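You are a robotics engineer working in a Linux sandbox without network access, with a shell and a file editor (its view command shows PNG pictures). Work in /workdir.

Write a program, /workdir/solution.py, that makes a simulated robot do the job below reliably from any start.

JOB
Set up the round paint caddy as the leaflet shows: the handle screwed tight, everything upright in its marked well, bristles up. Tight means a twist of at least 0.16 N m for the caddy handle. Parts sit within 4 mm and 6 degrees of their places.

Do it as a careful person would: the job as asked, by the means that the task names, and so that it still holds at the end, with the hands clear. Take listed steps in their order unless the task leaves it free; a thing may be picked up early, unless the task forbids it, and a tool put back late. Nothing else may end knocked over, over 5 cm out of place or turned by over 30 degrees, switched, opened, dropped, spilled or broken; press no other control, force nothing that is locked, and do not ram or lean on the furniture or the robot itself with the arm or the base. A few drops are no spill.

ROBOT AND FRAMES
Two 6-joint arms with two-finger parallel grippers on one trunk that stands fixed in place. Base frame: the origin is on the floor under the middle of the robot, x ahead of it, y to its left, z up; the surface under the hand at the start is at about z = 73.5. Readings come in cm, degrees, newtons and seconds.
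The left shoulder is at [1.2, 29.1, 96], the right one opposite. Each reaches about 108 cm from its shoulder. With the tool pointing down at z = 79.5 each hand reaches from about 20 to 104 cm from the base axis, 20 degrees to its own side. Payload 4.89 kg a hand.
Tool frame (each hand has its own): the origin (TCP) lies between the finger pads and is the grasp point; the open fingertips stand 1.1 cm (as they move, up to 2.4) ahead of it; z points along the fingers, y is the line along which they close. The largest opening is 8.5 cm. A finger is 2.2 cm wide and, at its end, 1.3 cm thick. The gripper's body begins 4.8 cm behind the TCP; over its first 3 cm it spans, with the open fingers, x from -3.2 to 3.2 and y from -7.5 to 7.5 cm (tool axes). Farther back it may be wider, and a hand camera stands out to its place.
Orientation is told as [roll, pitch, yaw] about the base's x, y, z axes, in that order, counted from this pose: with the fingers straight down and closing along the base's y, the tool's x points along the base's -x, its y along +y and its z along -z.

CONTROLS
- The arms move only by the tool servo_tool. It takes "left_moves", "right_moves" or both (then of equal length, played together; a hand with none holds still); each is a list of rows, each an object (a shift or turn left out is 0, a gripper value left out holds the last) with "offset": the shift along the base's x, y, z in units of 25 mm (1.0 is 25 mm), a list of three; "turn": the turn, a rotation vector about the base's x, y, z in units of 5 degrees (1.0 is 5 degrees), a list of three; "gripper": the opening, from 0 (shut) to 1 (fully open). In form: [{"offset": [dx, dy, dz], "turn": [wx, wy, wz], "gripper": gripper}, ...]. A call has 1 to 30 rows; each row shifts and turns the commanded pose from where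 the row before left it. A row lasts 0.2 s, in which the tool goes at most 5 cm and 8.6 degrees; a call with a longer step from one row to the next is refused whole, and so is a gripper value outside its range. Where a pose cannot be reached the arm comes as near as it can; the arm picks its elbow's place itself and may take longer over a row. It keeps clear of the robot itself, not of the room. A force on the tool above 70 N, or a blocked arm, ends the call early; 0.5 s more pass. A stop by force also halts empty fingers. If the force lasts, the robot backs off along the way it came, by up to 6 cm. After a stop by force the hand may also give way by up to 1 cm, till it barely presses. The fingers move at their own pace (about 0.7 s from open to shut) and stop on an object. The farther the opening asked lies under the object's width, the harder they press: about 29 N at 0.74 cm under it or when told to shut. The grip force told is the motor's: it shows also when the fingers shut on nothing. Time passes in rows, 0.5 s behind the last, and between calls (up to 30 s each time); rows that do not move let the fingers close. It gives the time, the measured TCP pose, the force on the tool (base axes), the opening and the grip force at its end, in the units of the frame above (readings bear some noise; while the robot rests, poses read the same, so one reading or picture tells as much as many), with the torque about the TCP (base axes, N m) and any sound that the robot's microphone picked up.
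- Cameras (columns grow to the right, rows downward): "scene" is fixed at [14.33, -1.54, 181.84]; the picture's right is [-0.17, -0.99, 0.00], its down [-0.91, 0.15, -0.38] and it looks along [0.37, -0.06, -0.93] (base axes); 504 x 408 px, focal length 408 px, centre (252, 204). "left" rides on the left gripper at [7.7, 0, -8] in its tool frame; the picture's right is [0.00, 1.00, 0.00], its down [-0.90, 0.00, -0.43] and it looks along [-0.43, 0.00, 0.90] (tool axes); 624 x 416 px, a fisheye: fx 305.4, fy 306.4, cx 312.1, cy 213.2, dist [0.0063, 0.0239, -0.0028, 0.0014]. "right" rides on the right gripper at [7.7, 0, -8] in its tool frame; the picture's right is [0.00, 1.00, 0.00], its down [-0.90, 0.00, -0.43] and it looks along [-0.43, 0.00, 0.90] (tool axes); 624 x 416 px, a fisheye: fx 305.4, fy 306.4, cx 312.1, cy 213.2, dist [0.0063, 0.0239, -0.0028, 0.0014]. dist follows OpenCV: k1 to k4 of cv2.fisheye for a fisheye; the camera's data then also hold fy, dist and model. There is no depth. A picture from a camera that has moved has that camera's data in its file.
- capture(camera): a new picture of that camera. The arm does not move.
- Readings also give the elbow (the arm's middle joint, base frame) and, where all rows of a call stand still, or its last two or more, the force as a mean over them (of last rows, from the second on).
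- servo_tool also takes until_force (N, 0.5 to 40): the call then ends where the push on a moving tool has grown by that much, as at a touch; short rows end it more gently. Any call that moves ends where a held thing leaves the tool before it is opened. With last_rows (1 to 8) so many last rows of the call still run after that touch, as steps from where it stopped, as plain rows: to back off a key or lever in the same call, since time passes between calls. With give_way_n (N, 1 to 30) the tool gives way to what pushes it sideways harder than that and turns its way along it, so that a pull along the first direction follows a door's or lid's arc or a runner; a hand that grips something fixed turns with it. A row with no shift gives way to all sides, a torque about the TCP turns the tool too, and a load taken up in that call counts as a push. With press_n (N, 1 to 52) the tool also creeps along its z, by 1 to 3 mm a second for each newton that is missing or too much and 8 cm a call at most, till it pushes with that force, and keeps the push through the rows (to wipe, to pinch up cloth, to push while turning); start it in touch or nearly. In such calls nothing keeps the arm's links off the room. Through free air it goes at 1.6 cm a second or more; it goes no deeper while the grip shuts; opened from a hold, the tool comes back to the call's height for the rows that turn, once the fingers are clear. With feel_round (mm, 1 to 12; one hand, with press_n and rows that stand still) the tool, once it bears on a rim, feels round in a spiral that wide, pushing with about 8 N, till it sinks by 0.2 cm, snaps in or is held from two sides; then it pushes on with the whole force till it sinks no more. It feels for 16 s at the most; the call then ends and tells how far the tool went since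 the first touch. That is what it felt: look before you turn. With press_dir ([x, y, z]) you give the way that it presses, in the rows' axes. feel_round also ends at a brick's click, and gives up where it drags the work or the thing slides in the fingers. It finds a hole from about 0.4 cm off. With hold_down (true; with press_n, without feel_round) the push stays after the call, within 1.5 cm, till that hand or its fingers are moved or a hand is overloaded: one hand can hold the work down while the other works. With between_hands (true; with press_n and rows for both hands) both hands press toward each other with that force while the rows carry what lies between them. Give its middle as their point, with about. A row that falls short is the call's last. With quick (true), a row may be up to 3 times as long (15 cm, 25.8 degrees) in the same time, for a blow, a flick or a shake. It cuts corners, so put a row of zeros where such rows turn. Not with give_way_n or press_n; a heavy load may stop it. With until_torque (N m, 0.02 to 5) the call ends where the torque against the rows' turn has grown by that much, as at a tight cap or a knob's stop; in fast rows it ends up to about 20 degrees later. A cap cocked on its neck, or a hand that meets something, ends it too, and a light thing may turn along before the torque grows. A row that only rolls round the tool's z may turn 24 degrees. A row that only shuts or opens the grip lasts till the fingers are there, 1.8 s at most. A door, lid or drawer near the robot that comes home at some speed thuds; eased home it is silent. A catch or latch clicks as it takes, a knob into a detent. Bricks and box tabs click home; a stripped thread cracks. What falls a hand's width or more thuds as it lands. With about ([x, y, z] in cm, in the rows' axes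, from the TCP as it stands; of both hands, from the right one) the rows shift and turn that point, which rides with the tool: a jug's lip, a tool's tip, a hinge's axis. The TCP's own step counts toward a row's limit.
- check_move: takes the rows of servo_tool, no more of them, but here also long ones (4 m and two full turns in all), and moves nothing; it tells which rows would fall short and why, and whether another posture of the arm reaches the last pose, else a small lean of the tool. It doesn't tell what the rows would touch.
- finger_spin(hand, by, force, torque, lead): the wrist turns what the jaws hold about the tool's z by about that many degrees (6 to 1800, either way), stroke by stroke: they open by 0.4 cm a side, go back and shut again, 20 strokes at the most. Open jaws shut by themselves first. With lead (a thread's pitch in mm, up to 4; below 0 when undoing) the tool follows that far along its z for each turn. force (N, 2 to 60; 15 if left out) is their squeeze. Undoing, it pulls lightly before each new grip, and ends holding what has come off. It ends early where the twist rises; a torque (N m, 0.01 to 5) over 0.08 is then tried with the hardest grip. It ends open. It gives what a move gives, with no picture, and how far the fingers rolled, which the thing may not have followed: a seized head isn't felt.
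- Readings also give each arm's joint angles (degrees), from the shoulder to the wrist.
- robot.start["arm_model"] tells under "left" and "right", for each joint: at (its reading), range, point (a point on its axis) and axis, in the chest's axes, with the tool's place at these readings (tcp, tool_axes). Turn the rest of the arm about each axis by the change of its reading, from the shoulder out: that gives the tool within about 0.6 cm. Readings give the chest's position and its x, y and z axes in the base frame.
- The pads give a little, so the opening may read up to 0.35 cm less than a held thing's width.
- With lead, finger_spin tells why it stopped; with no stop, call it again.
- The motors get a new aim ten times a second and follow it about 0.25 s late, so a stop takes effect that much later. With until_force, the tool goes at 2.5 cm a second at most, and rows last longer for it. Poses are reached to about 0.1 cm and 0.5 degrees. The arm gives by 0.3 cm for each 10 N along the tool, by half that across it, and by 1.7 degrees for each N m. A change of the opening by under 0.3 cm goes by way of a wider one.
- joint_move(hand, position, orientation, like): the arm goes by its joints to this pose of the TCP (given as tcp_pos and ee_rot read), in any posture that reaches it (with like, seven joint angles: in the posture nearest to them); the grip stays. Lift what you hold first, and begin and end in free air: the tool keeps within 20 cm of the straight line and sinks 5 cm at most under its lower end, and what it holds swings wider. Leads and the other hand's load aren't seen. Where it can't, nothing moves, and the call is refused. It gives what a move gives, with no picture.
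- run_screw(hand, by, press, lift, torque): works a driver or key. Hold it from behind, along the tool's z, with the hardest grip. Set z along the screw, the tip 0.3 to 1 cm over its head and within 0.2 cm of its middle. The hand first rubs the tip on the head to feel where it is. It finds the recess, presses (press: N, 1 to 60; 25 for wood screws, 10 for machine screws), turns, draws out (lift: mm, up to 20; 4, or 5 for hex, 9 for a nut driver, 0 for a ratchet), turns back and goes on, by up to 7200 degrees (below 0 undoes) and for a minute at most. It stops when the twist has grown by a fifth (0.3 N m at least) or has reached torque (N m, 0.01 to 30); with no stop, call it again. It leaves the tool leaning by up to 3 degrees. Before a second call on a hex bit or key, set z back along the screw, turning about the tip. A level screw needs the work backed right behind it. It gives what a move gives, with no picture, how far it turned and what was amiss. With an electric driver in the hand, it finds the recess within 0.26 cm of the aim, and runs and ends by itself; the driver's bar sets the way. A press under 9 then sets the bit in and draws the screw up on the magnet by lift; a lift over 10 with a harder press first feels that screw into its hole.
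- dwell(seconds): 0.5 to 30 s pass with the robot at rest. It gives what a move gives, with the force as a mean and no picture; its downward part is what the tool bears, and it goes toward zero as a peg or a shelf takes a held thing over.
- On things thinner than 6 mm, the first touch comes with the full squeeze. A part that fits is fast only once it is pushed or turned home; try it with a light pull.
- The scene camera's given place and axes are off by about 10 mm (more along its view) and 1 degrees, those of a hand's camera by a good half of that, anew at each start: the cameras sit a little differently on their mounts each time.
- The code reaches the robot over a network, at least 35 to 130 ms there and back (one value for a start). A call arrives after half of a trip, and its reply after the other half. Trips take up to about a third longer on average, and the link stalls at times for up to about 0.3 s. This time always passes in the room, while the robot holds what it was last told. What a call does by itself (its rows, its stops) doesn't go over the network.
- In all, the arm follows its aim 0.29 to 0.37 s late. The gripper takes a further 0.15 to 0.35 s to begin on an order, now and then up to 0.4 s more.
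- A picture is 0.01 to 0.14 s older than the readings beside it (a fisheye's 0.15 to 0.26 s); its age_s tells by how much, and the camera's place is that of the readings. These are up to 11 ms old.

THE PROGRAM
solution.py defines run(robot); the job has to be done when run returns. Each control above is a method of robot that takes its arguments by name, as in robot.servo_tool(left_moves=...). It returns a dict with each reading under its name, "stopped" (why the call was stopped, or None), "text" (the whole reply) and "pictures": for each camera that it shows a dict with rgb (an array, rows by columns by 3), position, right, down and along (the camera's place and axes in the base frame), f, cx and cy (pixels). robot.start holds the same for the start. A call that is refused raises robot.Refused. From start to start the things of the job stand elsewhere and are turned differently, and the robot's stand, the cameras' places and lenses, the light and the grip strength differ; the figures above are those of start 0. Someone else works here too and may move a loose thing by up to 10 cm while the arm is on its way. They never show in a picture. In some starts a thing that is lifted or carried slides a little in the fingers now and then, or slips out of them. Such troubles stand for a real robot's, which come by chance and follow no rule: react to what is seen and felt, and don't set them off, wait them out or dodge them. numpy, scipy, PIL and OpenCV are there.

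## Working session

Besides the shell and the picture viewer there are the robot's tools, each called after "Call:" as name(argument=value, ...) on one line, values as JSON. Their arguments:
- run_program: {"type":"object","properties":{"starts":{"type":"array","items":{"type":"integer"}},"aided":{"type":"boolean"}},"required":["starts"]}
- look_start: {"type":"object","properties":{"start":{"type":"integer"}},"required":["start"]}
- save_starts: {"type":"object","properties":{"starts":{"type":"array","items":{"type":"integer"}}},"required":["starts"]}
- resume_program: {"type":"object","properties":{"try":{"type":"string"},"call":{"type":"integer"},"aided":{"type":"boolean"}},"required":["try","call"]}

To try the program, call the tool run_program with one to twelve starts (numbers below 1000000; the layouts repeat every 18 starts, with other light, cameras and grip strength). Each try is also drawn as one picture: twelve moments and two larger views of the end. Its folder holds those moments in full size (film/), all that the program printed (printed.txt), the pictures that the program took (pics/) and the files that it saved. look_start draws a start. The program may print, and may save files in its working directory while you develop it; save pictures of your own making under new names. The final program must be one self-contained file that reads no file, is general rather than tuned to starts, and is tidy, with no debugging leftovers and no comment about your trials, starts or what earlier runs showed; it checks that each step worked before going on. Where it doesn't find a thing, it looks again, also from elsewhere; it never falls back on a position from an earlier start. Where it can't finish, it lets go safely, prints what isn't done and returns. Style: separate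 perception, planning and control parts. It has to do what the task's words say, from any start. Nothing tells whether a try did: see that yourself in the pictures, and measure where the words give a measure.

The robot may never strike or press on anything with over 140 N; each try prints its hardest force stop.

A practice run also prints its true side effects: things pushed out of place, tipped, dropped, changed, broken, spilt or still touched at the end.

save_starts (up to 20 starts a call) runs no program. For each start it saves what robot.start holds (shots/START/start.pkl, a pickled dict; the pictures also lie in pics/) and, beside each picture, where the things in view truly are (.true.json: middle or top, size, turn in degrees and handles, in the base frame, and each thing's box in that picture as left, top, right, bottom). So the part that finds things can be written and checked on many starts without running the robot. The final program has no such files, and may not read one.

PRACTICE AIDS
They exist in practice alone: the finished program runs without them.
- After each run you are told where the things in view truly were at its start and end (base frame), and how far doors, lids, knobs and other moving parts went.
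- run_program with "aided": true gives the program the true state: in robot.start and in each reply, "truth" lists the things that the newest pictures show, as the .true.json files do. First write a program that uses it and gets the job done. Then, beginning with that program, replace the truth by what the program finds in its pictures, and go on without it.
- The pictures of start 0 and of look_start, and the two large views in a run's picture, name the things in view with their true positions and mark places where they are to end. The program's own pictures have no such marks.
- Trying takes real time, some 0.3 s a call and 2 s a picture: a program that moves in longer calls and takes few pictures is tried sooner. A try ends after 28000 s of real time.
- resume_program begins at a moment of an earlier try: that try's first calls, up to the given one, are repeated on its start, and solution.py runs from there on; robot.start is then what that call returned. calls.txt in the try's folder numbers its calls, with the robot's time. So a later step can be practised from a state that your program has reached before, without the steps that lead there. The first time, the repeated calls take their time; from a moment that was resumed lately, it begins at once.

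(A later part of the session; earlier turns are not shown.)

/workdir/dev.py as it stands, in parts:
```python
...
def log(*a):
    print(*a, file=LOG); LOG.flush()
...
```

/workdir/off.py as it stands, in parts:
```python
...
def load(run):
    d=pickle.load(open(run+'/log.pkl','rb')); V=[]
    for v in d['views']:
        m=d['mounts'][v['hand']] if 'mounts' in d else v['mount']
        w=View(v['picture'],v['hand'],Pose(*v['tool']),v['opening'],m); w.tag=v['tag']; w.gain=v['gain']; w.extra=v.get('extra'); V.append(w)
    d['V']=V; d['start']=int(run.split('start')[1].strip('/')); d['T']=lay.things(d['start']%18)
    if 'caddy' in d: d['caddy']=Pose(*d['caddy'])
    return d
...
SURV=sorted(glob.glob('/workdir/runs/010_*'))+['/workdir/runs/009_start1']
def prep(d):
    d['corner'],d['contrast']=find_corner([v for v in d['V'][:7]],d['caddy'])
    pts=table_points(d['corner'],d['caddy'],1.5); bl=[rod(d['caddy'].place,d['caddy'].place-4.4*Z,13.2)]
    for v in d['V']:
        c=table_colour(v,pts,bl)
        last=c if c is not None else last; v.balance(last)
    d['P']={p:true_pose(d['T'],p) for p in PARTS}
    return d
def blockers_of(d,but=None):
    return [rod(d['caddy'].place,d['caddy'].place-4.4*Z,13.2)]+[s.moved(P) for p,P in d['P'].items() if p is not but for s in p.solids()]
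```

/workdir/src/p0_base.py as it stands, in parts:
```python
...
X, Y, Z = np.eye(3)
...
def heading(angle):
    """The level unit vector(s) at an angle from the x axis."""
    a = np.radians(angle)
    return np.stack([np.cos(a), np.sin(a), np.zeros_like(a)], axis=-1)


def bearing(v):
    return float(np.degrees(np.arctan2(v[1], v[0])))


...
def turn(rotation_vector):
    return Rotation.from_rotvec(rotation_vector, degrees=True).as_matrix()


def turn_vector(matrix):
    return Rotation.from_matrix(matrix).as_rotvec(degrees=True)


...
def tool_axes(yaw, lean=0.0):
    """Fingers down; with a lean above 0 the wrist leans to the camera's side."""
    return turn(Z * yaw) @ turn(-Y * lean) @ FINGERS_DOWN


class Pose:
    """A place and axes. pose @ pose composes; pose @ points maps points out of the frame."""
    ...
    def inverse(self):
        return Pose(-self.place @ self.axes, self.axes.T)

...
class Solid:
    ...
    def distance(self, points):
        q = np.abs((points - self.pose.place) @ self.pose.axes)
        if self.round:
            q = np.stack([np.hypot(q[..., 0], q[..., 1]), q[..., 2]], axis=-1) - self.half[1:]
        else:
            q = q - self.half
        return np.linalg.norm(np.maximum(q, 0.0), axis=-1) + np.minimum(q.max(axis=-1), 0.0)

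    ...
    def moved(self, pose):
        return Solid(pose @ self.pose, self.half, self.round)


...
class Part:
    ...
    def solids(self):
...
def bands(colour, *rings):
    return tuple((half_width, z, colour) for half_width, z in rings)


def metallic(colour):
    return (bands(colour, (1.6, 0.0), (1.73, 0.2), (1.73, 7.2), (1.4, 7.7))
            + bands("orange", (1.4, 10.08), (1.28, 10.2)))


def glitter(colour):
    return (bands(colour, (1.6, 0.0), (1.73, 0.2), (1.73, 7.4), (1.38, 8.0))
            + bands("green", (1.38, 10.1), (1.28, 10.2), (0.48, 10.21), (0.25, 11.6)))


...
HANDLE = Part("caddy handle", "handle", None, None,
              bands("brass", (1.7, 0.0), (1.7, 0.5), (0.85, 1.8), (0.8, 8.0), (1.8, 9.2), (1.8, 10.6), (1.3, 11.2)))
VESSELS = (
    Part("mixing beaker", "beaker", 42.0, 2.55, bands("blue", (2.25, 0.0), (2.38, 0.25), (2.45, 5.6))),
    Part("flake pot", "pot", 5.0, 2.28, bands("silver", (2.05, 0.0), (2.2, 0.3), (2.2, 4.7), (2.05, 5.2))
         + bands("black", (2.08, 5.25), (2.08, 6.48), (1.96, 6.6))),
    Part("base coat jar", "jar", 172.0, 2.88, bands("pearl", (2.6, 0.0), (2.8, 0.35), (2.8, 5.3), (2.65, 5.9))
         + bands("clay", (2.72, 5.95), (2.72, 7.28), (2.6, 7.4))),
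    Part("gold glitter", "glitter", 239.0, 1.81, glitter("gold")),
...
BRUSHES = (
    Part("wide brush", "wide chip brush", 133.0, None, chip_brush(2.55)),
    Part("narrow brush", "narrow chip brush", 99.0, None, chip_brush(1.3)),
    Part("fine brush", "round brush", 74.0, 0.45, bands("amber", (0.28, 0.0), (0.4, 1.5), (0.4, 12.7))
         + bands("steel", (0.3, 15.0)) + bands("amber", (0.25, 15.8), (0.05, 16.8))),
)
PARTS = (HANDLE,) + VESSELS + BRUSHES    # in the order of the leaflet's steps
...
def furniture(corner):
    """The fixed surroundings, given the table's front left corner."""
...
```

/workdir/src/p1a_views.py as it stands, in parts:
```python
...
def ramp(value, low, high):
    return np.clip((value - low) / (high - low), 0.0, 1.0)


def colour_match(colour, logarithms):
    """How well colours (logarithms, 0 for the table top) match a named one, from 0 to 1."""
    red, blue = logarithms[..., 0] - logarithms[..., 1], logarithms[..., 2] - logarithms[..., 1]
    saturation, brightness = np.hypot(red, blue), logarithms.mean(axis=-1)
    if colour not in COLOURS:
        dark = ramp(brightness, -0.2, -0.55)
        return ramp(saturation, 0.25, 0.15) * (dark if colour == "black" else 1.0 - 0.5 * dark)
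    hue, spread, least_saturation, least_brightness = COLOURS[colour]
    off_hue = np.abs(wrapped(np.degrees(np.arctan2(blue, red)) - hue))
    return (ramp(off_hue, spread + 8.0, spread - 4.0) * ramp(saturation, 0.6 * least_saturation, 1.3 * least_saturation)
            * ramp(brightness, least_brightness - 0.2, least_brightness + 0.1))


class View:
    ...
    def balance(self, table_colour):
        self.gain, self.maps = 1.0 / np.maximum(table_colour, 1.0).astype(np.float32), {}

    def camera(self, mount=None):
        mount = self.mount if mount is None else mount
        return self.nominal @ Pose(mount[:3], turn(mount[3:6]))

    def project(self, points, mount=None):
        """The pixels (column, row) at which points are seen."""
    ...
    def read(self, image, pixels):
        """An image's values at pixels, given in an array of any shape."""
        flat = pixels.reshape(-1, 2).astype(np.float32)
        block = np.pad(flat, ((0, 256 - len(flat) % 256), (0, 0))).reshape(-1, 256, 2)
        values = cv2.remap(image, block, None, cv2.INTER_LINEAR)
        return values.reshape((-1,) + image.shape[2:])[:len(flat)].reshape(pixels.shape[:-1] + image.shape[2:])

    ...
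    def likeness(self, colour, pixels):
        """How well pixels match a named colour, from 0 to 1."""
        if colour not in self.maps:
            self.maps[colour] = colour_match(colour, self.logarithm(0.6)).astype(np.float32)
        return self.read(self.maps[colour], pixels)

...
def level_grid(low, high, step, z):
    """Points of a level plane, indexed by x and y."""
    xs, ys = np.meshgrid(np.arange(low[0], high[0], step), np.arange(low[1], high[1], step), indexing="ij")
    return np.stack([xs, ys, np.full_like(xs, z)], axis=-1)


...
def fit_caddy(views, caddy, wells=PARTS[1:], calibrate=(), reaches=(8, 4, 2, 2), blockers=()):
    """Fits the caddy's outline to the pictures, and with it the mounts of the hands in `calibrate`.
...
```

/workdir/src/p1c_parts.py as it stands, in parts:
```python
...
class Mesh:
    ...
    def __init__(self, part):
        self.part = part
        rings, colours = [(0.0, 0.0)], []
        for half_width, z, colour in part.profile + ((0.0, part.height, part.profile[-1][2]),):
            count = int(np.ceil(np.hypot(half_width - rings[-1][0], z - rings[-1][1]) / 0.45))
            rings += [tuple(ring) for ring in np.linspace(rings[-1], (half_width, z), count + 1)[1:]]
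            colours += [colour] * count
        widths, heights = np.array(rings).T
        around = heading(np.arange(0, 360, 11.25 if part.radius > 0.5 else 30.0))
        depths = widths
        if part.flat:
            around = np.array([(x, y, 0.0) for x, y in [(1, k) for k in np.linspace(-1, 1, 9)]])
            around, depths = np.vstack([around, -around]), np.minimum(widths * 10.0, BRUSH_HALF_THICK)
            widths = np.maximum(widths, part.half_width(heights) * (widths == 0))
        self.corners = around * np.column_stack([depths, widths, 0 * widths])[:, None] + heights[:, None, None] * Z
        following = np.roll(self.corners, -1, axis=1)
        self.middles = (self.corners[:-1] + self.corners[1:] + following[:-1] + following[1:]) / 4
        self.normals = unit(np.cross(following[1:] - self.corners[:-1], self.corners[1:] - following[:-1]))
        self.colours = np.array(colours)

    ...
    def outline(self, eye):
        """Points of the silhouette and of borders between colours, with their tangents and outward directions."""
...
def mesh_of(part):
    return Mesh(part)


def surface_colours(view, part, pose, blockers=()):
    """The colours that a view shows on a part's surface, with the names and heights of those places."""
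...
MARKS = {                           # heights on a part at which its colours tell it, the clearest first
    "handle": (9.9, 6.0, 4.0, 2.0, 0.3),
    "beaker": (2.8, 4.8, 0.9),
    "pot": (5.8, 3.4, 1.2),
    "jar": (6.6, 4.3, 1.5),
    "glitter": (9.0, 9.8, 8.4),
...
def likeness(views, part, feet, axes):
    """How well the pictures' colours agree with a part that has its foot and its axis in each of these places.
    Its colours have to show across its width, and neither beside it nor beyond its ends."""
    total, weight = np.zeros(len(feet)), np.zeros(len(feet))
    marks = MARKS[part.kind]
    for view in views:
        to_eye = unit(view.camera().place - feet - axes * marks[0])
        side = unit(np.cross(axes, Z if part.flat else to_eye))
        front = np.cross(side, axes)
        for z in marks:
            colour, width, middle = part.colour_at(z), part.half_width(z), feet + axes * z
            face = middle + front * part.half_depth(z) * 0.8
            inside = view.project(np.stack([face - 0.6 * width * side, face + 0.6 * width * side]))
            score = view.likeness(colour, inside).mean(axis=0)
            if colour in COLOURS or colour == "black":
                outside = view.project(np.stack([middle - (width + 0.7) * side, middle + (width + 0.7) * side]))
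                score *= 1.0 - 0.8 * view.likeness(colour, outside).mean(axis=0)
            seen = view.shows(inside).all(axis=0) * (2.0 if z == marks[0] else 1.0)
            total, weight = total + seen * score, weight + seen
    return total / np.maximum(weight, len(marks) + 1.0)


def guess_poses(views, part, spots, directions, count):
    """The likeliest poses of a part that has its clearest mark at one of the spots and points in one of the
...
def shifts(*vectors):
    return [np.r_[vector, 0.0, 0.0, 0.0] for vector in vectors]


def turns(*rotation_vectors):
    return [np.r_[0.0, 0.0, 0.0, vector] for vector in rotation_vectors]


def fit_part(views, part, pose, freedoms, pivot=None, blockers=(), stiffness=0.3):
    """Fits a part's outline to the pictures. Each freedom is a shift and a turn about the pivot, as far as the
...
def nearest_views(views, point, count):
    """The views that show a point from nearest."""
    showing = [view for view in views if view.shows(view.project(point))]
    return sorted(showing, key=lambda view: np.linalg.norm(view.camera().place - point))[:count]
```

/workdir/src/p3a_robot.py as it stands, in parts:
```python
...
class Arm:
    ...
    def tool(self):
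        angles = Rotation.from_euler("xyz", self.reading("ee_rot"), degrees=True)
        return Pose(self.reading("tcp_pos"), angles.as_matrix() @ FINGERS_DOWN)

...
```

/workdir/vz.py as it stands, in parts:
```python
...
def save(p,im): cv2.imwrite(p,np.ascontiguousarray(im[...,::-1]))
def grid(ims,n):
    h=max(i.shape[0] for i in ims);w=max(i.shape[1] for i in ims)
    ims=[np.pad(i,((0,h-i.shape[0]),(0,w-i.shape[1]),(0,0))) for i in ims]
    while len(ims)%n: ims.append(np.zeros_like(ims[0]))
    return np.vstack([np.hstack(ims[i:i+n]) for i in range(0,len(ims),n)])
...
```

```bash
cd /workdir && python3 - <<'E'
s=open('src/p0_base.py').read()
s=s.replace('''bands(colour, (1.6, 0.0), (1.73, 0.2), (1.73, 7.2), (1.4, 7.7))
            + bands("orange", (1.4, 10.08), (1.28, 10.2)))''','''bands(colour, (1.55, 0.0), (1.68, 0.2), (1.68, 7.2), (1.35, 7.8))
            + bands("orange", (1.36, 10.1), (1.28, 10.2)))''')
s=s.replace('''bands(colour, (1.6, 0.0), (1.73, 0.2), (1.73, 7.4), (1.38, 8.0))
            + bands("green", (1.38, 10.1), (1.28, 10.2), (0.48, 10.21), (0.25, 11.6)))''','''bands(colour, (1.55, 0.0), (1.68, 0.2), (1.68, 7.4), (1.36, 8.0))
            + bands("green", (1.36, 10.1), (1.3, 10.2), (0.45, 10.21), (0.22, 11.6)))''')
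s=s.replace('''(1.7, 0.0), (1.7, 0.5), (0.85, 1.8), (0.8, 8.0), (1.8, 9.2), (1.8, 10.6), (1.3, 11.2)''','''(1.62, 0.0), (1.66, 0.5), (0.8, 1.8), (0.73, 8.0), (1.76, 9.2), (1.76, 10.5), (1.2, 11.2)''')
s=s.replace('''(2.25, 0.0), (2.38, 0.25), (2.45, 5.6)''','''(2.3, 0.0), (2.42, 0.25), (2.47, 5.3), (2.35, 5.6)''')
s=s.replace('''bands("silver", (2.05, 0.0), (2.2, 0.3), (2.2, 4.7), (2.05, 5.2))
         + bands("black", (2.08, 5.25), (2.08, 6.48), (1.96, 6.6))''','''bands("silver", (2.05, 0.0), (2.18, 0.3), (2.18, 2.5))
         + bands("pearl", (2.2, 4.5), (2.06, 5.2)) + bands("black", (2.06, 6.5), (1.98, 6.6))''')
s=s.replace('''(2.6, 0.0), (2.8, 0.35), (2.8, 5.3), (2.65, 5.9))
         + bands("clay", (2.72, 5.95), (2.72, 7.28), (2.6, 7.4))''','''(2.62, 0.0), (2.82, 0.35), (2.82, 5.2), (2.68, 6.0))
         + bands("clay", (2.68, 7.3), (2.6, 7.4))''')
open('src/p0_base.py','w').write(s)
s=open('src/p1c_parts.py').read()
s=s.replace('''((0.0, part.height, part.profile[-1][2]),)''','''((0.0, part.height, "top"),)''')
s=s.replace('''    return total / np.maximum(weight, len(marks) + 1.0)''','''    return total / np.maximum(weight + 1.0, min(len(views), 2) * (len(marks) + 1.0))''')
open('src/p1c_parts.py','w').write(s)
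s=open('src/p1a_views.py').read()
s=s.replace('''        return ramp(saturation, 0.25, 0.15) * (dark if colour == "black" else 1.0 - 0.5 * dark)
''','''        return ramp(saturation, 0.3, 0.2) * {"black": dark, "silver": 1.0}.get(colour, 1.0 - dark)
''')
s=s.replace('''    return (ramp(off_hue, spread + 8.0, spread - 4.0) * ramp(saturation, 0.6 * least_saturation, 1.3 * least_saturation)
            * ramp(brightness, least_brightness - 0.2, least_brightness + 0.1))
''','''    match = ramp(off_hue, spread + 8.0, spread - 4.0) * ramp(saturation / least_saturation, 0.6, 1.3)
    if colour == "wood":                # pale wood may be overexposed
        match = np.maximum(match, ramp(brightness, 0.15, 0.3) * ramp(saturation, 0.2, 0.1))
    return match * ramp(brightness, least_brightness - 0.2, least_brightness + 0.1)
''')
open('src/p1a_views.py','w').write(s)
E
cat > t.py <<'E'
exec(open('off.py').read())
import time
from multiprocessing import Pool
def f(r):
    cv2.setNumThreads(1)
    d=prep(load(r)); V=d['V'][:13]; o=[]
    cb=blockers_of(d)[:1]; F=furniture(d['corner'])[1:]+cb
    for kind in MARKS:
        t=time.time(); ps=[p for p in PARTS if p.kind==kind]; p=ps[0]
        sp=d['corner']@level_grid((0,-112),(44,0),0.4 if p.is_brush else .5,1.6 if p.is_brush else MARKS[kind][0]).reshape(-1,3)
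        for s in F: sp=sp[s.distance(sp*(1,1,0)+Z*75)>1]
        if p.is_brush: G=guess_poses([v for v in V if v.tag=='survey'],p,sp,heading(np.arange(0,360,5.)),5)
        else: G=guess_poses(V,p,sp,Z[None],len(ps)+4)
        C=[]
        for i,g in enumerate(G):
            vs=nearest_views(V,g@(Z*p.height/2),4)
            f,q=fit_part(vs,p,g,shifts(X*1,Y*1)+(turns(Z*5) if p.is_brush else []),blockers=cb)
            e=min((np.linalg.norm(f.place-d['P'][k].place)+np.linalg.norm(f.z-d['P'][k].z)*8 for k in ps))
            l=likeness(vs,p,f.place[None],f.z[None])[0]
            C.append((q*l,e,q,l,i))
        C.sort(reverse=True); tr=[c for c in C if c[1]<.6]; fa=[c for c in C if c[1]>3]
        o.append((kind,d['start'],tr[len(ps)-1] if len(tr)>=len(ps) else None,fa[0] if fa else None))
    return o
R=sum(Pool(2).map(f,SURV),[])
for kind in MARKS:
    print(kind); print('  true ',' '.join('--MISS--' if t is None else f"{t[0]:.2f}/{t[1]:.2f}/{t[4]}" for k,s,t,fa in R if k==kind)); print('  false',' '.join('    -      ' if fa is None else f"{fa[0]:.2f}/{fa[1]:4.0f}/{fa[4]}" for k,s,t,fa in R if k==kind))
E
time OMP_NUM_THREADS=1 python3 t.py
```

```text
handle
  true  0.71/0.10/0 0.63/0.09/0 0.61/0.12/0 0.63/0.10/0 0.58/0.12/0 0.56/0.10/0 0.61/0.11/0 0.61/0.07/0 0.61/0.06/0 0.56/0.05/0 0.61/0.12/0 0.57/0.04/0 0.55/0.10/0
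  false 0.15/  12/1 0.09/  62/2 0.13/  58/3 0.15/  40/4 0.16/  45/1 0.11/  43/1 0.13/  21/3 0.10/  52/2 0.13/  15/3 0.12/  17/2 0.12/  56/2 0.12/  37/2 0.15/  62/4
beaker
  true  0.46/0.13/0 0.42/0.04/0 0.46/0.09/0 0.54/0.14/0 0.62/0.14/0 0.51/0.18/0 0.62/0.10/0 0.56/0.08/0 0.60/0.09/0 0.47/0.08/0 0.55/0.03/0 0.52/0.03/0 0.55/0.17/0
  false 0.04/   5/3 0.10/   4/4 0.01/   6/4 0.08/   5/2 0.12/   4/3 0.10/   5/3 0.09/   5/4 0.02/   5/2 0.10/   4/4 0.07/   5/2 0.15/   4/4 0.12/   4/3 0.11/   5/4
pot
  true  0.71/0.14/0 0.62/0.11/0 0.60/0.09/0 0.55/0.06/0 0.55/0.08/1 0.53/0.17/0 0.59/0.07/0 0.65/0.04/0 0.66/0.07/0 0.54/0.02/0 0.72/0.09/0 0.64/0.02/0 0.68/0.05/0
  false 0.18/  34/4 0.19/  45/1 0.23/  86/1 0.24/  32/1 0.18/  73/2 0.30/  14/2 0.21/  37/1 0.24/  38/4 0.35/  20/4 0.23/  31/2 0.16/  85/4 0.20/  87/4 0.16/  43/3
jar
  true  0.68/0.05/0 0.77/0.07/0 0.76/0.05/0 0.60/0.12/0 0.64/0.14/0 0.61/0.10/0 0.66/0.10/0 0.44/0.04/0 0.71/0.01/0 0.74/0.08/0 0.77/0.09/0 0.69/0.05/0 0.74/0.03/0
  false 0.22/  76/1 0.23/  73/3 0.22/  76/1 0.18/  79/1 0.22/  75/4 0.20/  74/1 0.19/  93/3 0.20/  79/1 0.27/  67/1 0.26/  72/1 0.27/  73/2 0.18/  49/3 0.18/  73/4
glitter
  true  0.57/0.06/1 0.70/0.11/2 0.46/0.03/1 0.59/0.05/1 0.60/0.07/1 0.64/0.12/2 0.60/0.05/4 0.57/0.02/1 0.67/0.03/1 0.42/0.05/1 0.63/0.13/1 0.39/0.01/1 0.59/0.13/1
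  false 0.04/   3/3     -       0.01/   4/4 0.00/   4/4     -           -       0.04/   4/3 0.00/   4/5 0.03/   3/3 0.07/   4/4 0.02/   4/3 0.11/   4/2 0.03/   3/2
metallic
  true  0.65/0.01/1 0.62/0.14/1 0.55/0.16/0 0.57/0.09/0 0.59/0.10/2 0.73/0.10/1 0.58/0.03/2 0.45/0.08/2 0.59/0.15/5 0.58/0.06/1 0.69/0.12/2 0.66/0.02/0 0.70/0.05/2
  false 0.12/   7/3 0.17/  11/4 0.15/   8/4 0.06/  31/5 0.11/  19/5 0.14/  12/4 0.12/  14/6 0.11/  10/3 0.13/  11/3 0.13/   7/4 0.22/   3/5 0.09/  35/5 0.12/  21/4
wide chip brush
  true  0.59/0.12/0 0.53/0.08/0 0.60/0.27/0 0.61/0.12/0 0.64/0.15/0 0.67/0.13/0 0.61/0.13/0 0.54/0.18/0 0.65/0.13/0 0.54/0.10/0 0.76/0.14/0 0.51/0.08/0 0.64/0.06/0
  false 0.30/   8/3 0.31/   8/4 0.32/   8/1 0.29/   8/1 0.33/   8/1 0.30/   8/2 0.31/   8/2 0.32/   8/1 0.31/   8/2 0.32/   8/1 0.33/   8/2 0.35/   8/1 0.27/   8/2
narrow chip brush
  true  0.66/0.25/0 0.67/0.14/0 0.65/0.31/4 0.62/0.14/0 0.69/0.19/0 0.64/0.23/0 0.73/0.10/0 0.72/0.23/0 0.72/0.21/0 0.56/0.12/0 0.72/0.10/3 0.63/0.17/0 0.74/0.04/0
  false 0.31/   3/2 0.36/   3/1 0.35/   3/3 0.28/  33/3 0.36/  33/1 0.28/  33/3 0.29/  33/1 0.37/   3/1 0.31/  33/3 0.24/  38/4 0.34/  33/2 0.30/  33/2 0.36/  33/4
round brush
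  true  0.54/0.13/1 0.72/0.29/1 0.65/0.31/0 0.81/0.23/0 0.78/0.18/0 0.78/0.17/0 0.74/0.23/4 0.66/0.13/0 0.69/0.19/0 0.63/0.25/0 0.71/0.23/0 0.29/0.24/1 0.65/0.04/0
  false 0.46/  29/0 0.53/  29/0 0.49/  29/1 0.49/  29/2 0.54/  29/1 0.65/  29/1 0.57/  33/3 0.60/  29/1 0.55/  29/1 0.47/  28/1 0.51/  29/1 0.26/  27/3 0.64/  29/1
real	1m47.666s
user	3m13.827s
sys	0m5.655s
```

```bash
cd /workdir && cat > t2.py <<'E'
exec(open('off.py').read())
D=[prep(load(r)) for r in SURV]
for p in VESSELS[3:]:
    o=[];o2=[];o3=[]
    for d in D:
        P=d['P'][p]; Y_=[];B=[];W=[]
        for v in nearest_views(d['V'][:13],P@(Z*5),5):
            c,n,z=surface_colours(v,p,P,blockers_of(d,p)); body=np.log(c[(z>2)&(z<7)]+.05); cap=np.log(c[(z>8.2)&(z<10)]+.05)
            if len(body)<15 or len(cap)<5: continue
            Y_.append(colour_match('gold',body).mean()); g=body[colour_match('silver',body)>.5]
            if len(g)>5: B.append(np.median(g.mean(1))-np.median(cap[:,0])); W.append(np.median(g[:,0]-g[:,2]))
        o.append(np.mean(Y_)); o2.append((min(B),max(B)) if B else (np.nan,np.nan)); o3.append(np.mean(W) if W else np.nan)
    print(p.name,'\n ',np.array(o),'\n ',np.array(o2).T,'\n ',np.array(o3))
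E
python3 t2.py
```

```text
gold glitter 
  [0.92 0.68 0.94 0.76 0.82 0.96 0.95 0.65 0.79 0.91 0.7  0.83 0.7 ] 
  [[ 0.84 -0.    0.13  0.23  0.35  0.11  0.92  0.3   0.42  0.76  0.33  0.22  0.26]
 [ 0.84  0.27  0.13  0.27  0.74  0.11  0.92  0.4   0.85  0.84  0.36  0.69  0.34]] 
  [ 0.18 -0.06 -0.03 -0.04  0.04  0.15  0.1  -0.09  0.01  0.17 -0.05  0.11 -0.11]
silver glitter 
  [0. 0. 0. 0. 0. 0. 0. 0. 0. 0. 0. 0. 0.] 
  [[0.76 0.74 0.63 0.79 0.63 0.74 0.63 0.7  0.68 0.69 0.74 0.7  0.74]
 [0.78 0.81 0.81 0.84 0.63 0.87 0.71 0.8  0.77 0.75 0.83 0.82 0.74]] 
  [-0.05 -0.05 -0.04 -0.01  0.01 -0.03 -0.07 -0.05 -0.04 -0.05 -0.04 -0.07  0.  ]
pearl metallic 
  [0. 0. 0. 0. 0. 0. 0. 0. 0. 0. 0. 0. 0.] 
  [[-0.18  0.06  0.04 -0.28 -0.06 -0.1  -0.05 -0.12 -0.08 -0.05 -0.12 -0.18 -0.2 ]
 [-0.04  0.07  0.11  0.11 -0.01 -0.05  0.05 -0.07 -0.08  0.05 -0.07 -0.01  0.06]] 
  [-0.    0.05  0.03  0.03  0.05  0.    0.02  0.01  0.    0.05  0.04  0.    0.05]
gold metallic 
  [0.97 1.   0.96 0.76 1.   0.91 0.94 0.96 1.   0.97 1.   0.92 0.94] 
  [[-0.09   nan   nan   nan   nan   nan   nan  0.11   nan -0.09   nan -0.01   nan]
 [-0.09   nan   nan   nan   nan   nan   nan  0.11   nan -0.09   nan  0.19   nan]] 
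  [0.16  nan  nan  nan  nan  nan  nan 0.03  nan 0.18  nan 0.06  nan]
silver metallic 
  [0. 0. 0. 0. 0. 0. 0. 0. 0. 0. 0. 0. 0.] 
  [[-0.34 -0.25 -0.38 -0.37 -0.22 -0.22 -0.19 -0.28 -0.27 -0.24 -0.26 -0.24 -0.29]
 [-0.25 -0.16 -0.27 -0.29 -0.22 -0.19 -0.19 -0.14 -0.15 -0.22 -0.19 -0.19 -0.2 ]] 
  [-0.05 -0.06 -0.04 -0.03 -0.08 -0.04 -0.04 -0.06 -0.05 -0.04  0.02 -0.06 -0.06]
```

```bash
cd /workdir && cat > t2.py <<'E'
exec(open('off.py').read())
d9=prep(load('runs/009_start1')); ims=[]
def show(v,p,P):
    im=cv2.resize(v.rgb.astype(np.uint8),None,fx=1.5,fy=1.5,interpolation=cv2.INTER_CUBIC)
    for a in v.project(P@mesh_of(p).outline(P.inverse()@v.camera().place)[0]): cv2.circle(im,(int(a[0]*1.5+.75),int(a[1]*1.5+.75)),1,(255,0,255),-1)
    ims.append(np.ascontiguousarray(im[::-1,::-1][:,168:768]))
def held(vs,tool,p,H):
    P,q=fit_part(vs,p,tool@H,shifts(tool.x*.5,tool.z*1.2)+turns(tool.y*8),pivot=tool.place)
    h=tool.inverse()@P; print('  ',p.name,len(vs),'foot',h.place-H.place,'pivot',turn_vector(h.axes@H.axes.T),round(q,2)); return P
d=load('runs/008_start1')
for v in d['V']: v.mount=d9['mounts'][v.hand]; v.balance(1/d9['V'][1].gain)
for v,p,s in zip([v for v in d['V'] if v.tag=='over'],(VESSELS[6],VESSELS[0],VESSELS[1]),(10.2,5.9,7.2)):
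    show(v,p,held([v],v.tool,p,Pose(Z*s,tool_axes(0)).inverse()))
    c,q=fit_caddy([v],d9['caddy'],reaches=(5,3,2),blockers=[s_.moved(v.tool@Pose(Z*s,tool_axes(0)).inverse()) for s_ in p.solids()]); print(c.place-d9['caddy'].place,bearing(c.x)-bearing(d9['caddy'].x),q)
V=d9['V'][13:]; T=lambda t:[v for v in V if v.tag==t]
for p,side,own,over in zip(BRUSHES,T('side'),T('own'),T('over')):
    H=Pose(Z*12.9,turn(Z*90)@tool_axes(0)).inverse()
    P=held([side],own.tool,p,H); held([own],own.tool,p,H); held([own,side],own.tool,p,H); show(side,p,P); show(over,p,held([over],over.tool,p,H))
vz.save('v/a.png',vz.grid(ims,3))
E
python3 t2.py
```

```text
   gold metallic 1 foot [ 0.17  0.   -0.17] pivot [ 0.   -0.25  0.  ] 0.66
[-0.02  0.02  0.  ] -0.0024540296447810306 0.9901960784313726
   mixing beaker 1 foot [-0.    0.   -0.05] pivot [0.   0.59 0.  ] 0.81
[ 0. -0.  0.] 0.014181547885428358 1.0
   flake pot 1 foot [ 0.45 -0.   -0.08] pivot [0.   3.76 0.  ] 0.74
[-0.05 -0.05  0.  ] -0.46294358011994063 0.9070796460176991
   wide brush 1 foot [ 0.13  0.   -0.15] pivot [ 0.    0.24 -0.  ] 0.74
   wide brush 1 foot [-0.15  0.    0.32] pivot [-0.    0.63 -0.  ] 0.88
   wide brush 2 foot [ 0.12  0.   -0.14] pivot [ 0.   0.2 -0. ] 0.74
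   wide brush 1 foot [ 0.49  0.   -0.84] pivot [ 0.    0.62 -0.  ] 0.31
   narrow brush 1 foot [ 0.15  0.   -0.19] pivot [0.  0.1 0. ] 0.64
   narrow brush 1 foot [-0.17  0.    0.43] pivot [ 0.    1.31 -0.  ] 0.86
   narrow brush 2 foot [ 0.15  0.   -0.2 ] pivot [-0.    0.15 -0.  ] 0.68
   narrow brush 1 foot [ 0.22 -0.   -0.46] pivot [-0.   -0.65 -0.  ] 0.45
   fine brush 1 foot [0.03 0.   0.36] pivot [0.   0.91 0.  ] 0.54
   fine brush 1 foot [-0.52  0.    0.97] pivot [ 0.  -0.6 -0. ] 0.71
   fine brush 2 foot [-0.34 -0.    0.56] pivot [ 0.   -1.37  0.  ] 0.4
   fine brush 1 foot [ 0.4   0.   -0.41] pivot [-0.    2.46 -0.  ] 0.52
```

View /workdir/v/a.png

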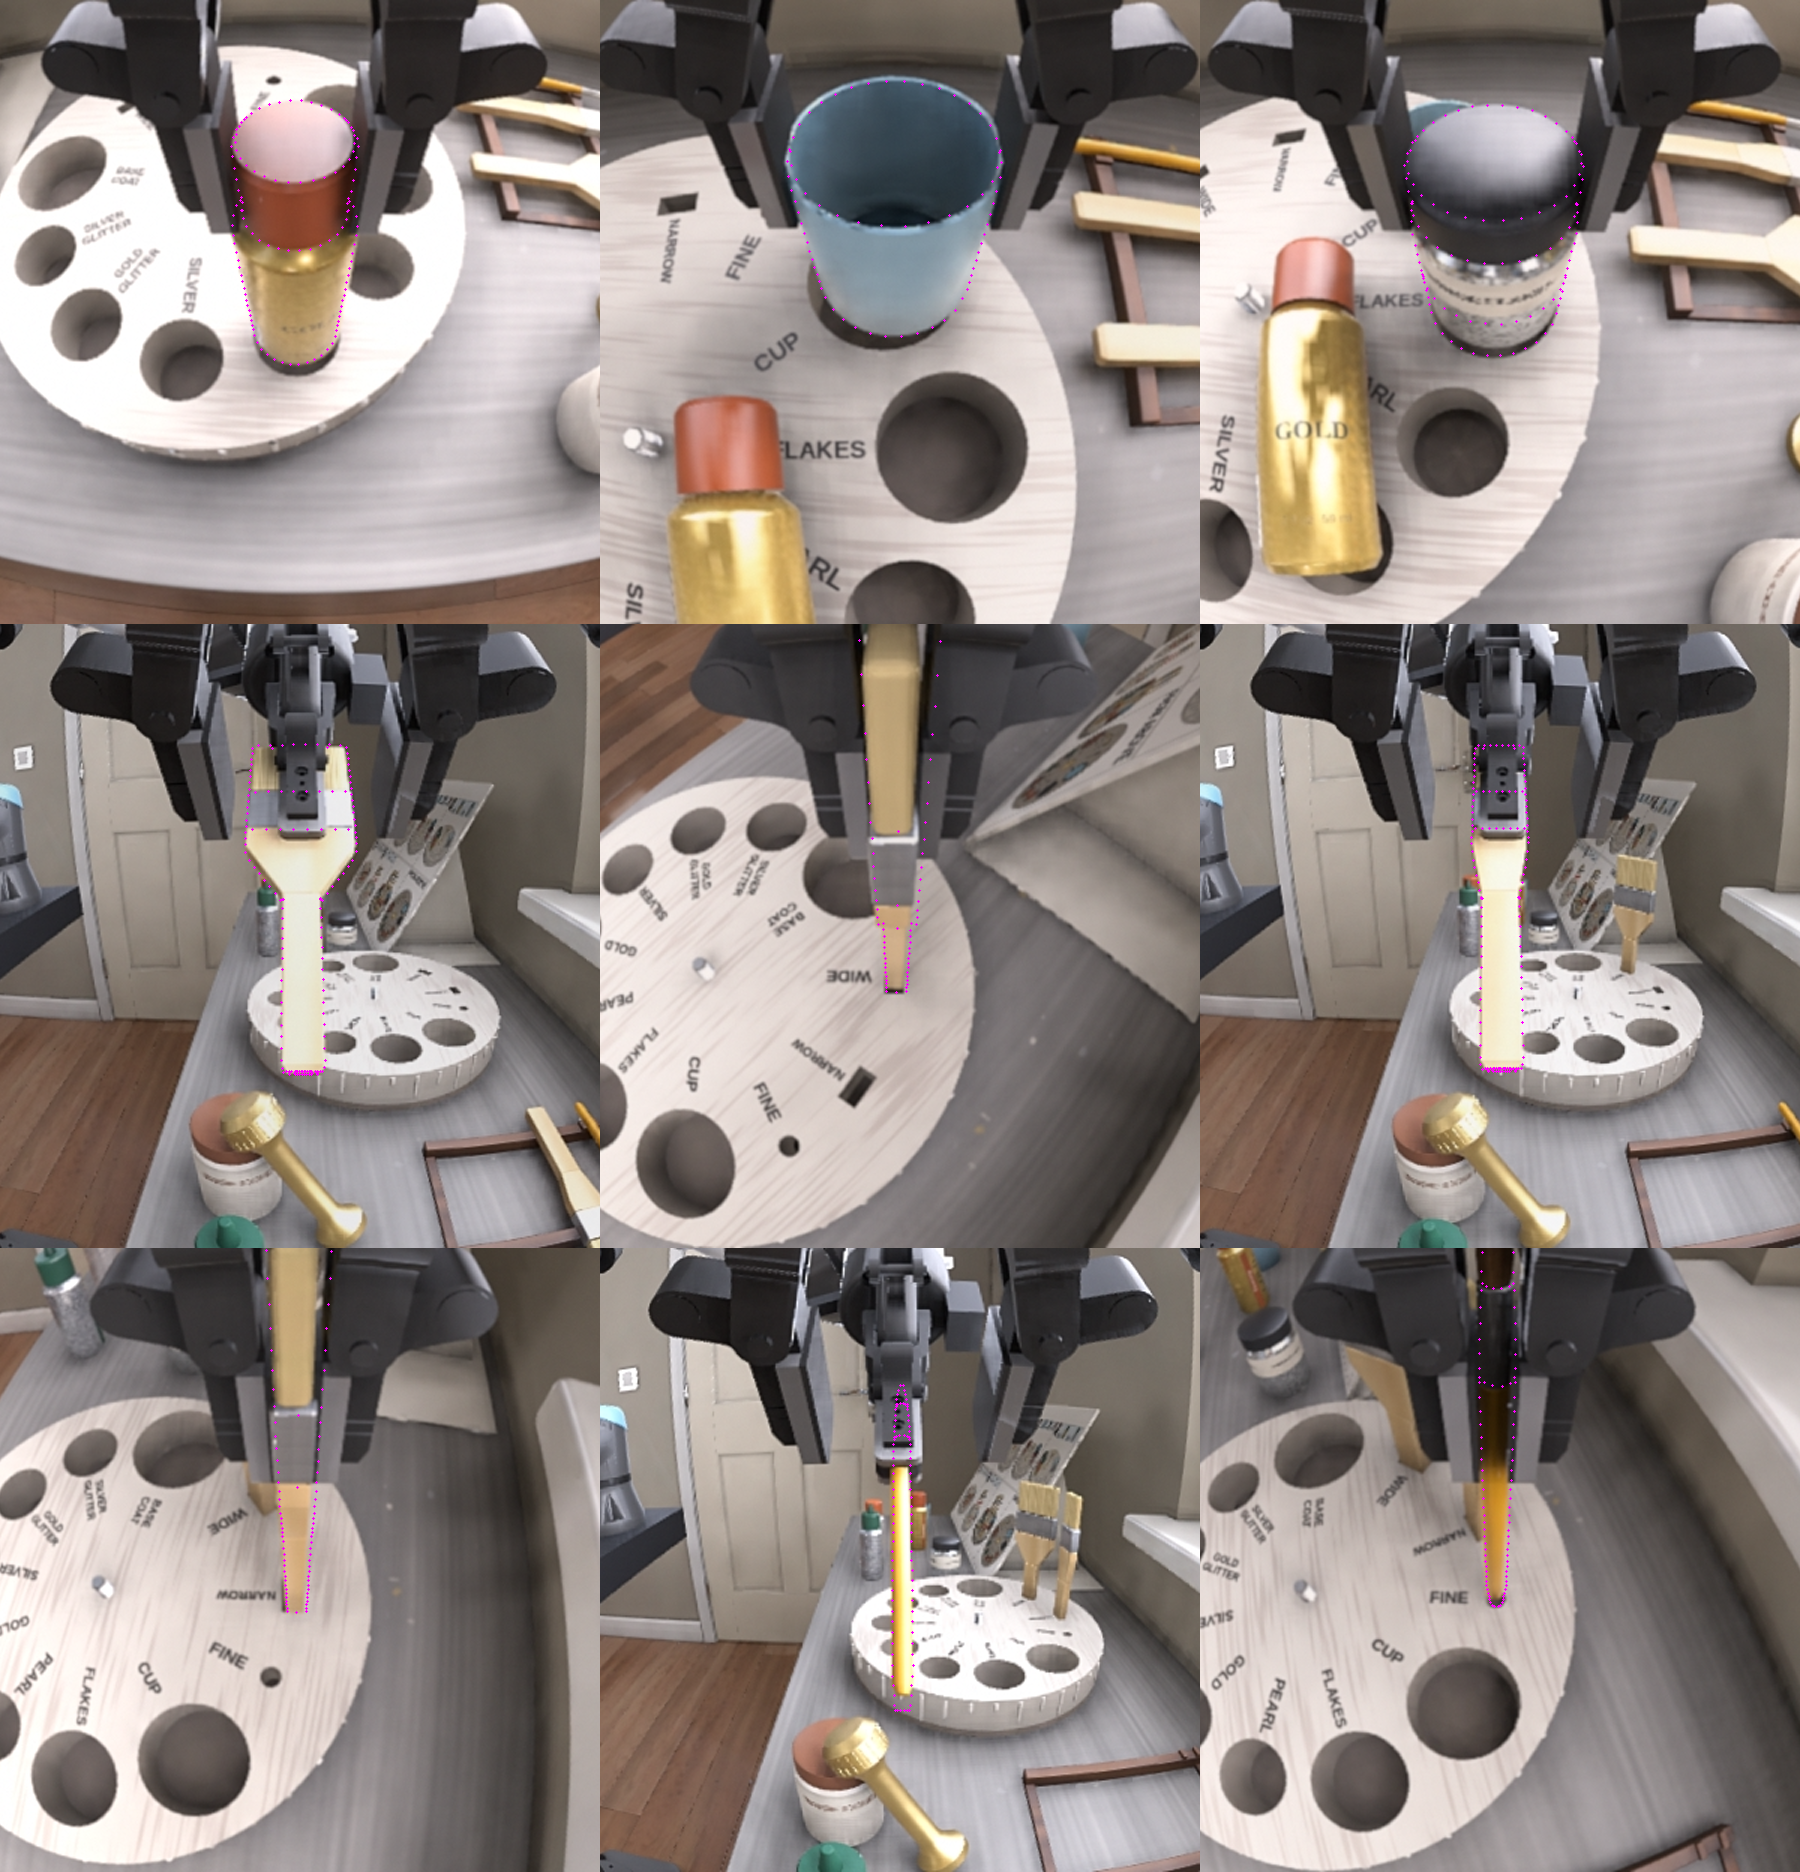

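```bash
cd /workdir && cut -c1-170 runs/008_start1/log.txt | head -30; grep -E '^\(' runs/009_start1/log.txt | cut -c1-150; sed -n 60,75p runs/009_start1/calls.txt | cut -c1-200
```

```text
held gold metallic [65.03 47.39 83.68] [0. 0. 0.] F[0.2 1.  0. ] T[ 0.03 -0.02  0.03] o2.8 g30.4 t9.5
[ 0.03 -0.09 10.18]
weight [ 0.06 -0.05 -0.47]
(0, 0) [ 0.11 -0.05  0.81] [ 0.04 -0.12 -3.19] True [-0.4  1.3  0.7] [0.   0.01 0.  ]
(0.1, 0) [0.07 0.05 0.66] [ 0.09  0.   -1.49] False [-0.1  0.3 -1.1] [-0.01 -0.04 -0.05]
(0.17, 0) [ 0.16 -0.01  0.73] [ 0.19  0.04 -1.45] False [-0.7 -0.9 -0.2] [-0.02  0.01  0.02]
(0.25, 0) [ 0.24 -0.04  0.69] [ 0.22  0.04 -1.47] False [-1.  -0.5 -0.9] [-0.07  0.01  0.  ]
(0.4, 0) [0.44 0.08 0.79] [ 0.31  0.02 -1.41] False [ 0.6 -0.6 -1.2] [0.01 0.07 0.01]
(-0.12, 0) [-0.12  0.02  0.81] [-0.03 -0.03 -0.04] True [0.6 0.3 1. ] [ 0.   -0.03 -0.03]
    press [-0.03 -0.01 -0.04] [-0.11 -1.08  4.13] [-0.09  0.09  0.01] [-0.2  0.   0. ]
(-0.2, 0) [-0.21  0.03  0.45] [-0.2   0.02 -0.04] True [-0.8  0.1  0.9] [0.03 0.03 0.05]
    press [-0.19  0.02 -0.05] [-0.54  0.12  4.12] [0.1  0.1  0.02] [0.1 0.1 0. ]
(0, 0.12) [-0.07  0.13  0.5 ] [-0.04  0.14 -0.01] True [-0.6  0.3  0.6] [ 0.08  0.02 -0.01]
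    press [-0.05  0.14 -0.01] [0.   0.47 4.03] [ 0.14 -0.01  0.  ] [0.2 0.  0. ]
(0, 0.2) [-0.06  0.12  0.41] [-0.06  0.14 -0.02] True [-0.1  0.8  0.8] [ 0.   -0.05 -0.03]
    press [-0.02  0.16 -0.03] [-0.57  0.28  4.45] [0.11 0.05 0.01] [-0.1 -0.2  0. ]
(0, -0.2) [ 0.   -0.2   0.45] [-0.04 -0.26 -0.06] True [-0.1  0.2  0.1] [0.   0.   0.01]
    press [-0.02 -0.28 -0.07] [-0.57  0.41  4.24] [-0.03  0.1   0.01] [-0.3  0.2 -0.1]
(0, -0.4) [-0.09 -0.36  0.44] [-0.07 -0.34 -0.04] True [-0.1  0.5 -0.2] [-0.01 -0.01 -0.01]
    press [-0.07 -0.35 -0.05] [-0.22  1.02  4.37] [-0.02  0.04 -0.02] [ 0.  -0.1 -0.1]
feel [ 0.32 -0.19 -0.12] [61.97  5.4  87.96] [ 0.9 -0.3  1.6] F[2.6 4.9 9.9] T[ 0.37 -0.15  0.01] o2.8 g30.7 t104.2 .0001, 1.0]] None
down [ 0.28 -0.27 -0.1 ] [61.93  5.38 87.98] [ 0.6 -0.3  1.6] F[0.3 1.1 2.5] T[ 0.01 -0.07 -0.01] o2.8 g30.2 t105.6
{'name': 'sealed gold metallic bottle', 'centre': [66.0, 6.2, 79.6], 'size': [3.5, 3.5, 10.2], 'yaw': 99.0, 'tilt': 90, 'foot_top_z': [77.3, 82.0]} [61.67  5.67 77.9 ] {'
held beaker [65.22 57.45 79.35] [-0.3  0.3  0. ] F[-0.1  0.4 -0.2] T[-0.03  0.01 -0.02] o4.82 g30.6 t119.9
[-0.11  0.08  5.85]
weight [ 0.01 -0.15 -0.11]
(0, 0) [ 0.06 -0.31  0.63] [-0.   -0.08 -0.45] True [-0.1  0.6  1.3] [0.01 0.   0.02]
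(0.15, 0) [ 0.15 -0.08  0.66] [ 0.15 -0.06 -1.48] False [ 0.  -0.2  0.8] [ 0.03  0.03 -0.02]
(-0.15, 0) [-0.11 -0.12  0.79] [-0.17 -0.16 -0.02] True [0.3 0.1 0.2] [0.   0.01 0.01]
    press [-0.17 -0.17 -0.03] [-0.57  0.64  4.96] [-0.09  0.12 -0.03] [-0.2  0.5  0. ]
(0, 0) [-0.05  0.03 -3.38] True [0.2 0.7 0.6]
(0, 0) [-0.26  0.36 -0.26] True [-1.1  0.4 -0.5]
(0.12, 0) [ 0.15  0.02 -0.22] True [ 0.2 -0.2 -0.2]
(-0.12, 0) [-0.09 -0.08 -3.44] True [0.2 1.  0.8]
(0, 0) [-0.09  0.19 -3.5 ] True [1.1 0.1 0. ]
60 96.5 s dwell
61 96.6 s capture
62 101.4 s servo_tool
63 102.7 s servo_tool
64 104.3 s servo_tool
65 106.4 s servo_tool
66 107.5 s dwell
67 107.6 s capture
68 108.8 s dwell
69 108.8 s capture
70 113.1 s servo_tool
71 119.8 s servo_tool
72 120.8 s servo_tool
73 121.9 s dwell
74 122.0 s capture
75 123.0 s servo_tool
```

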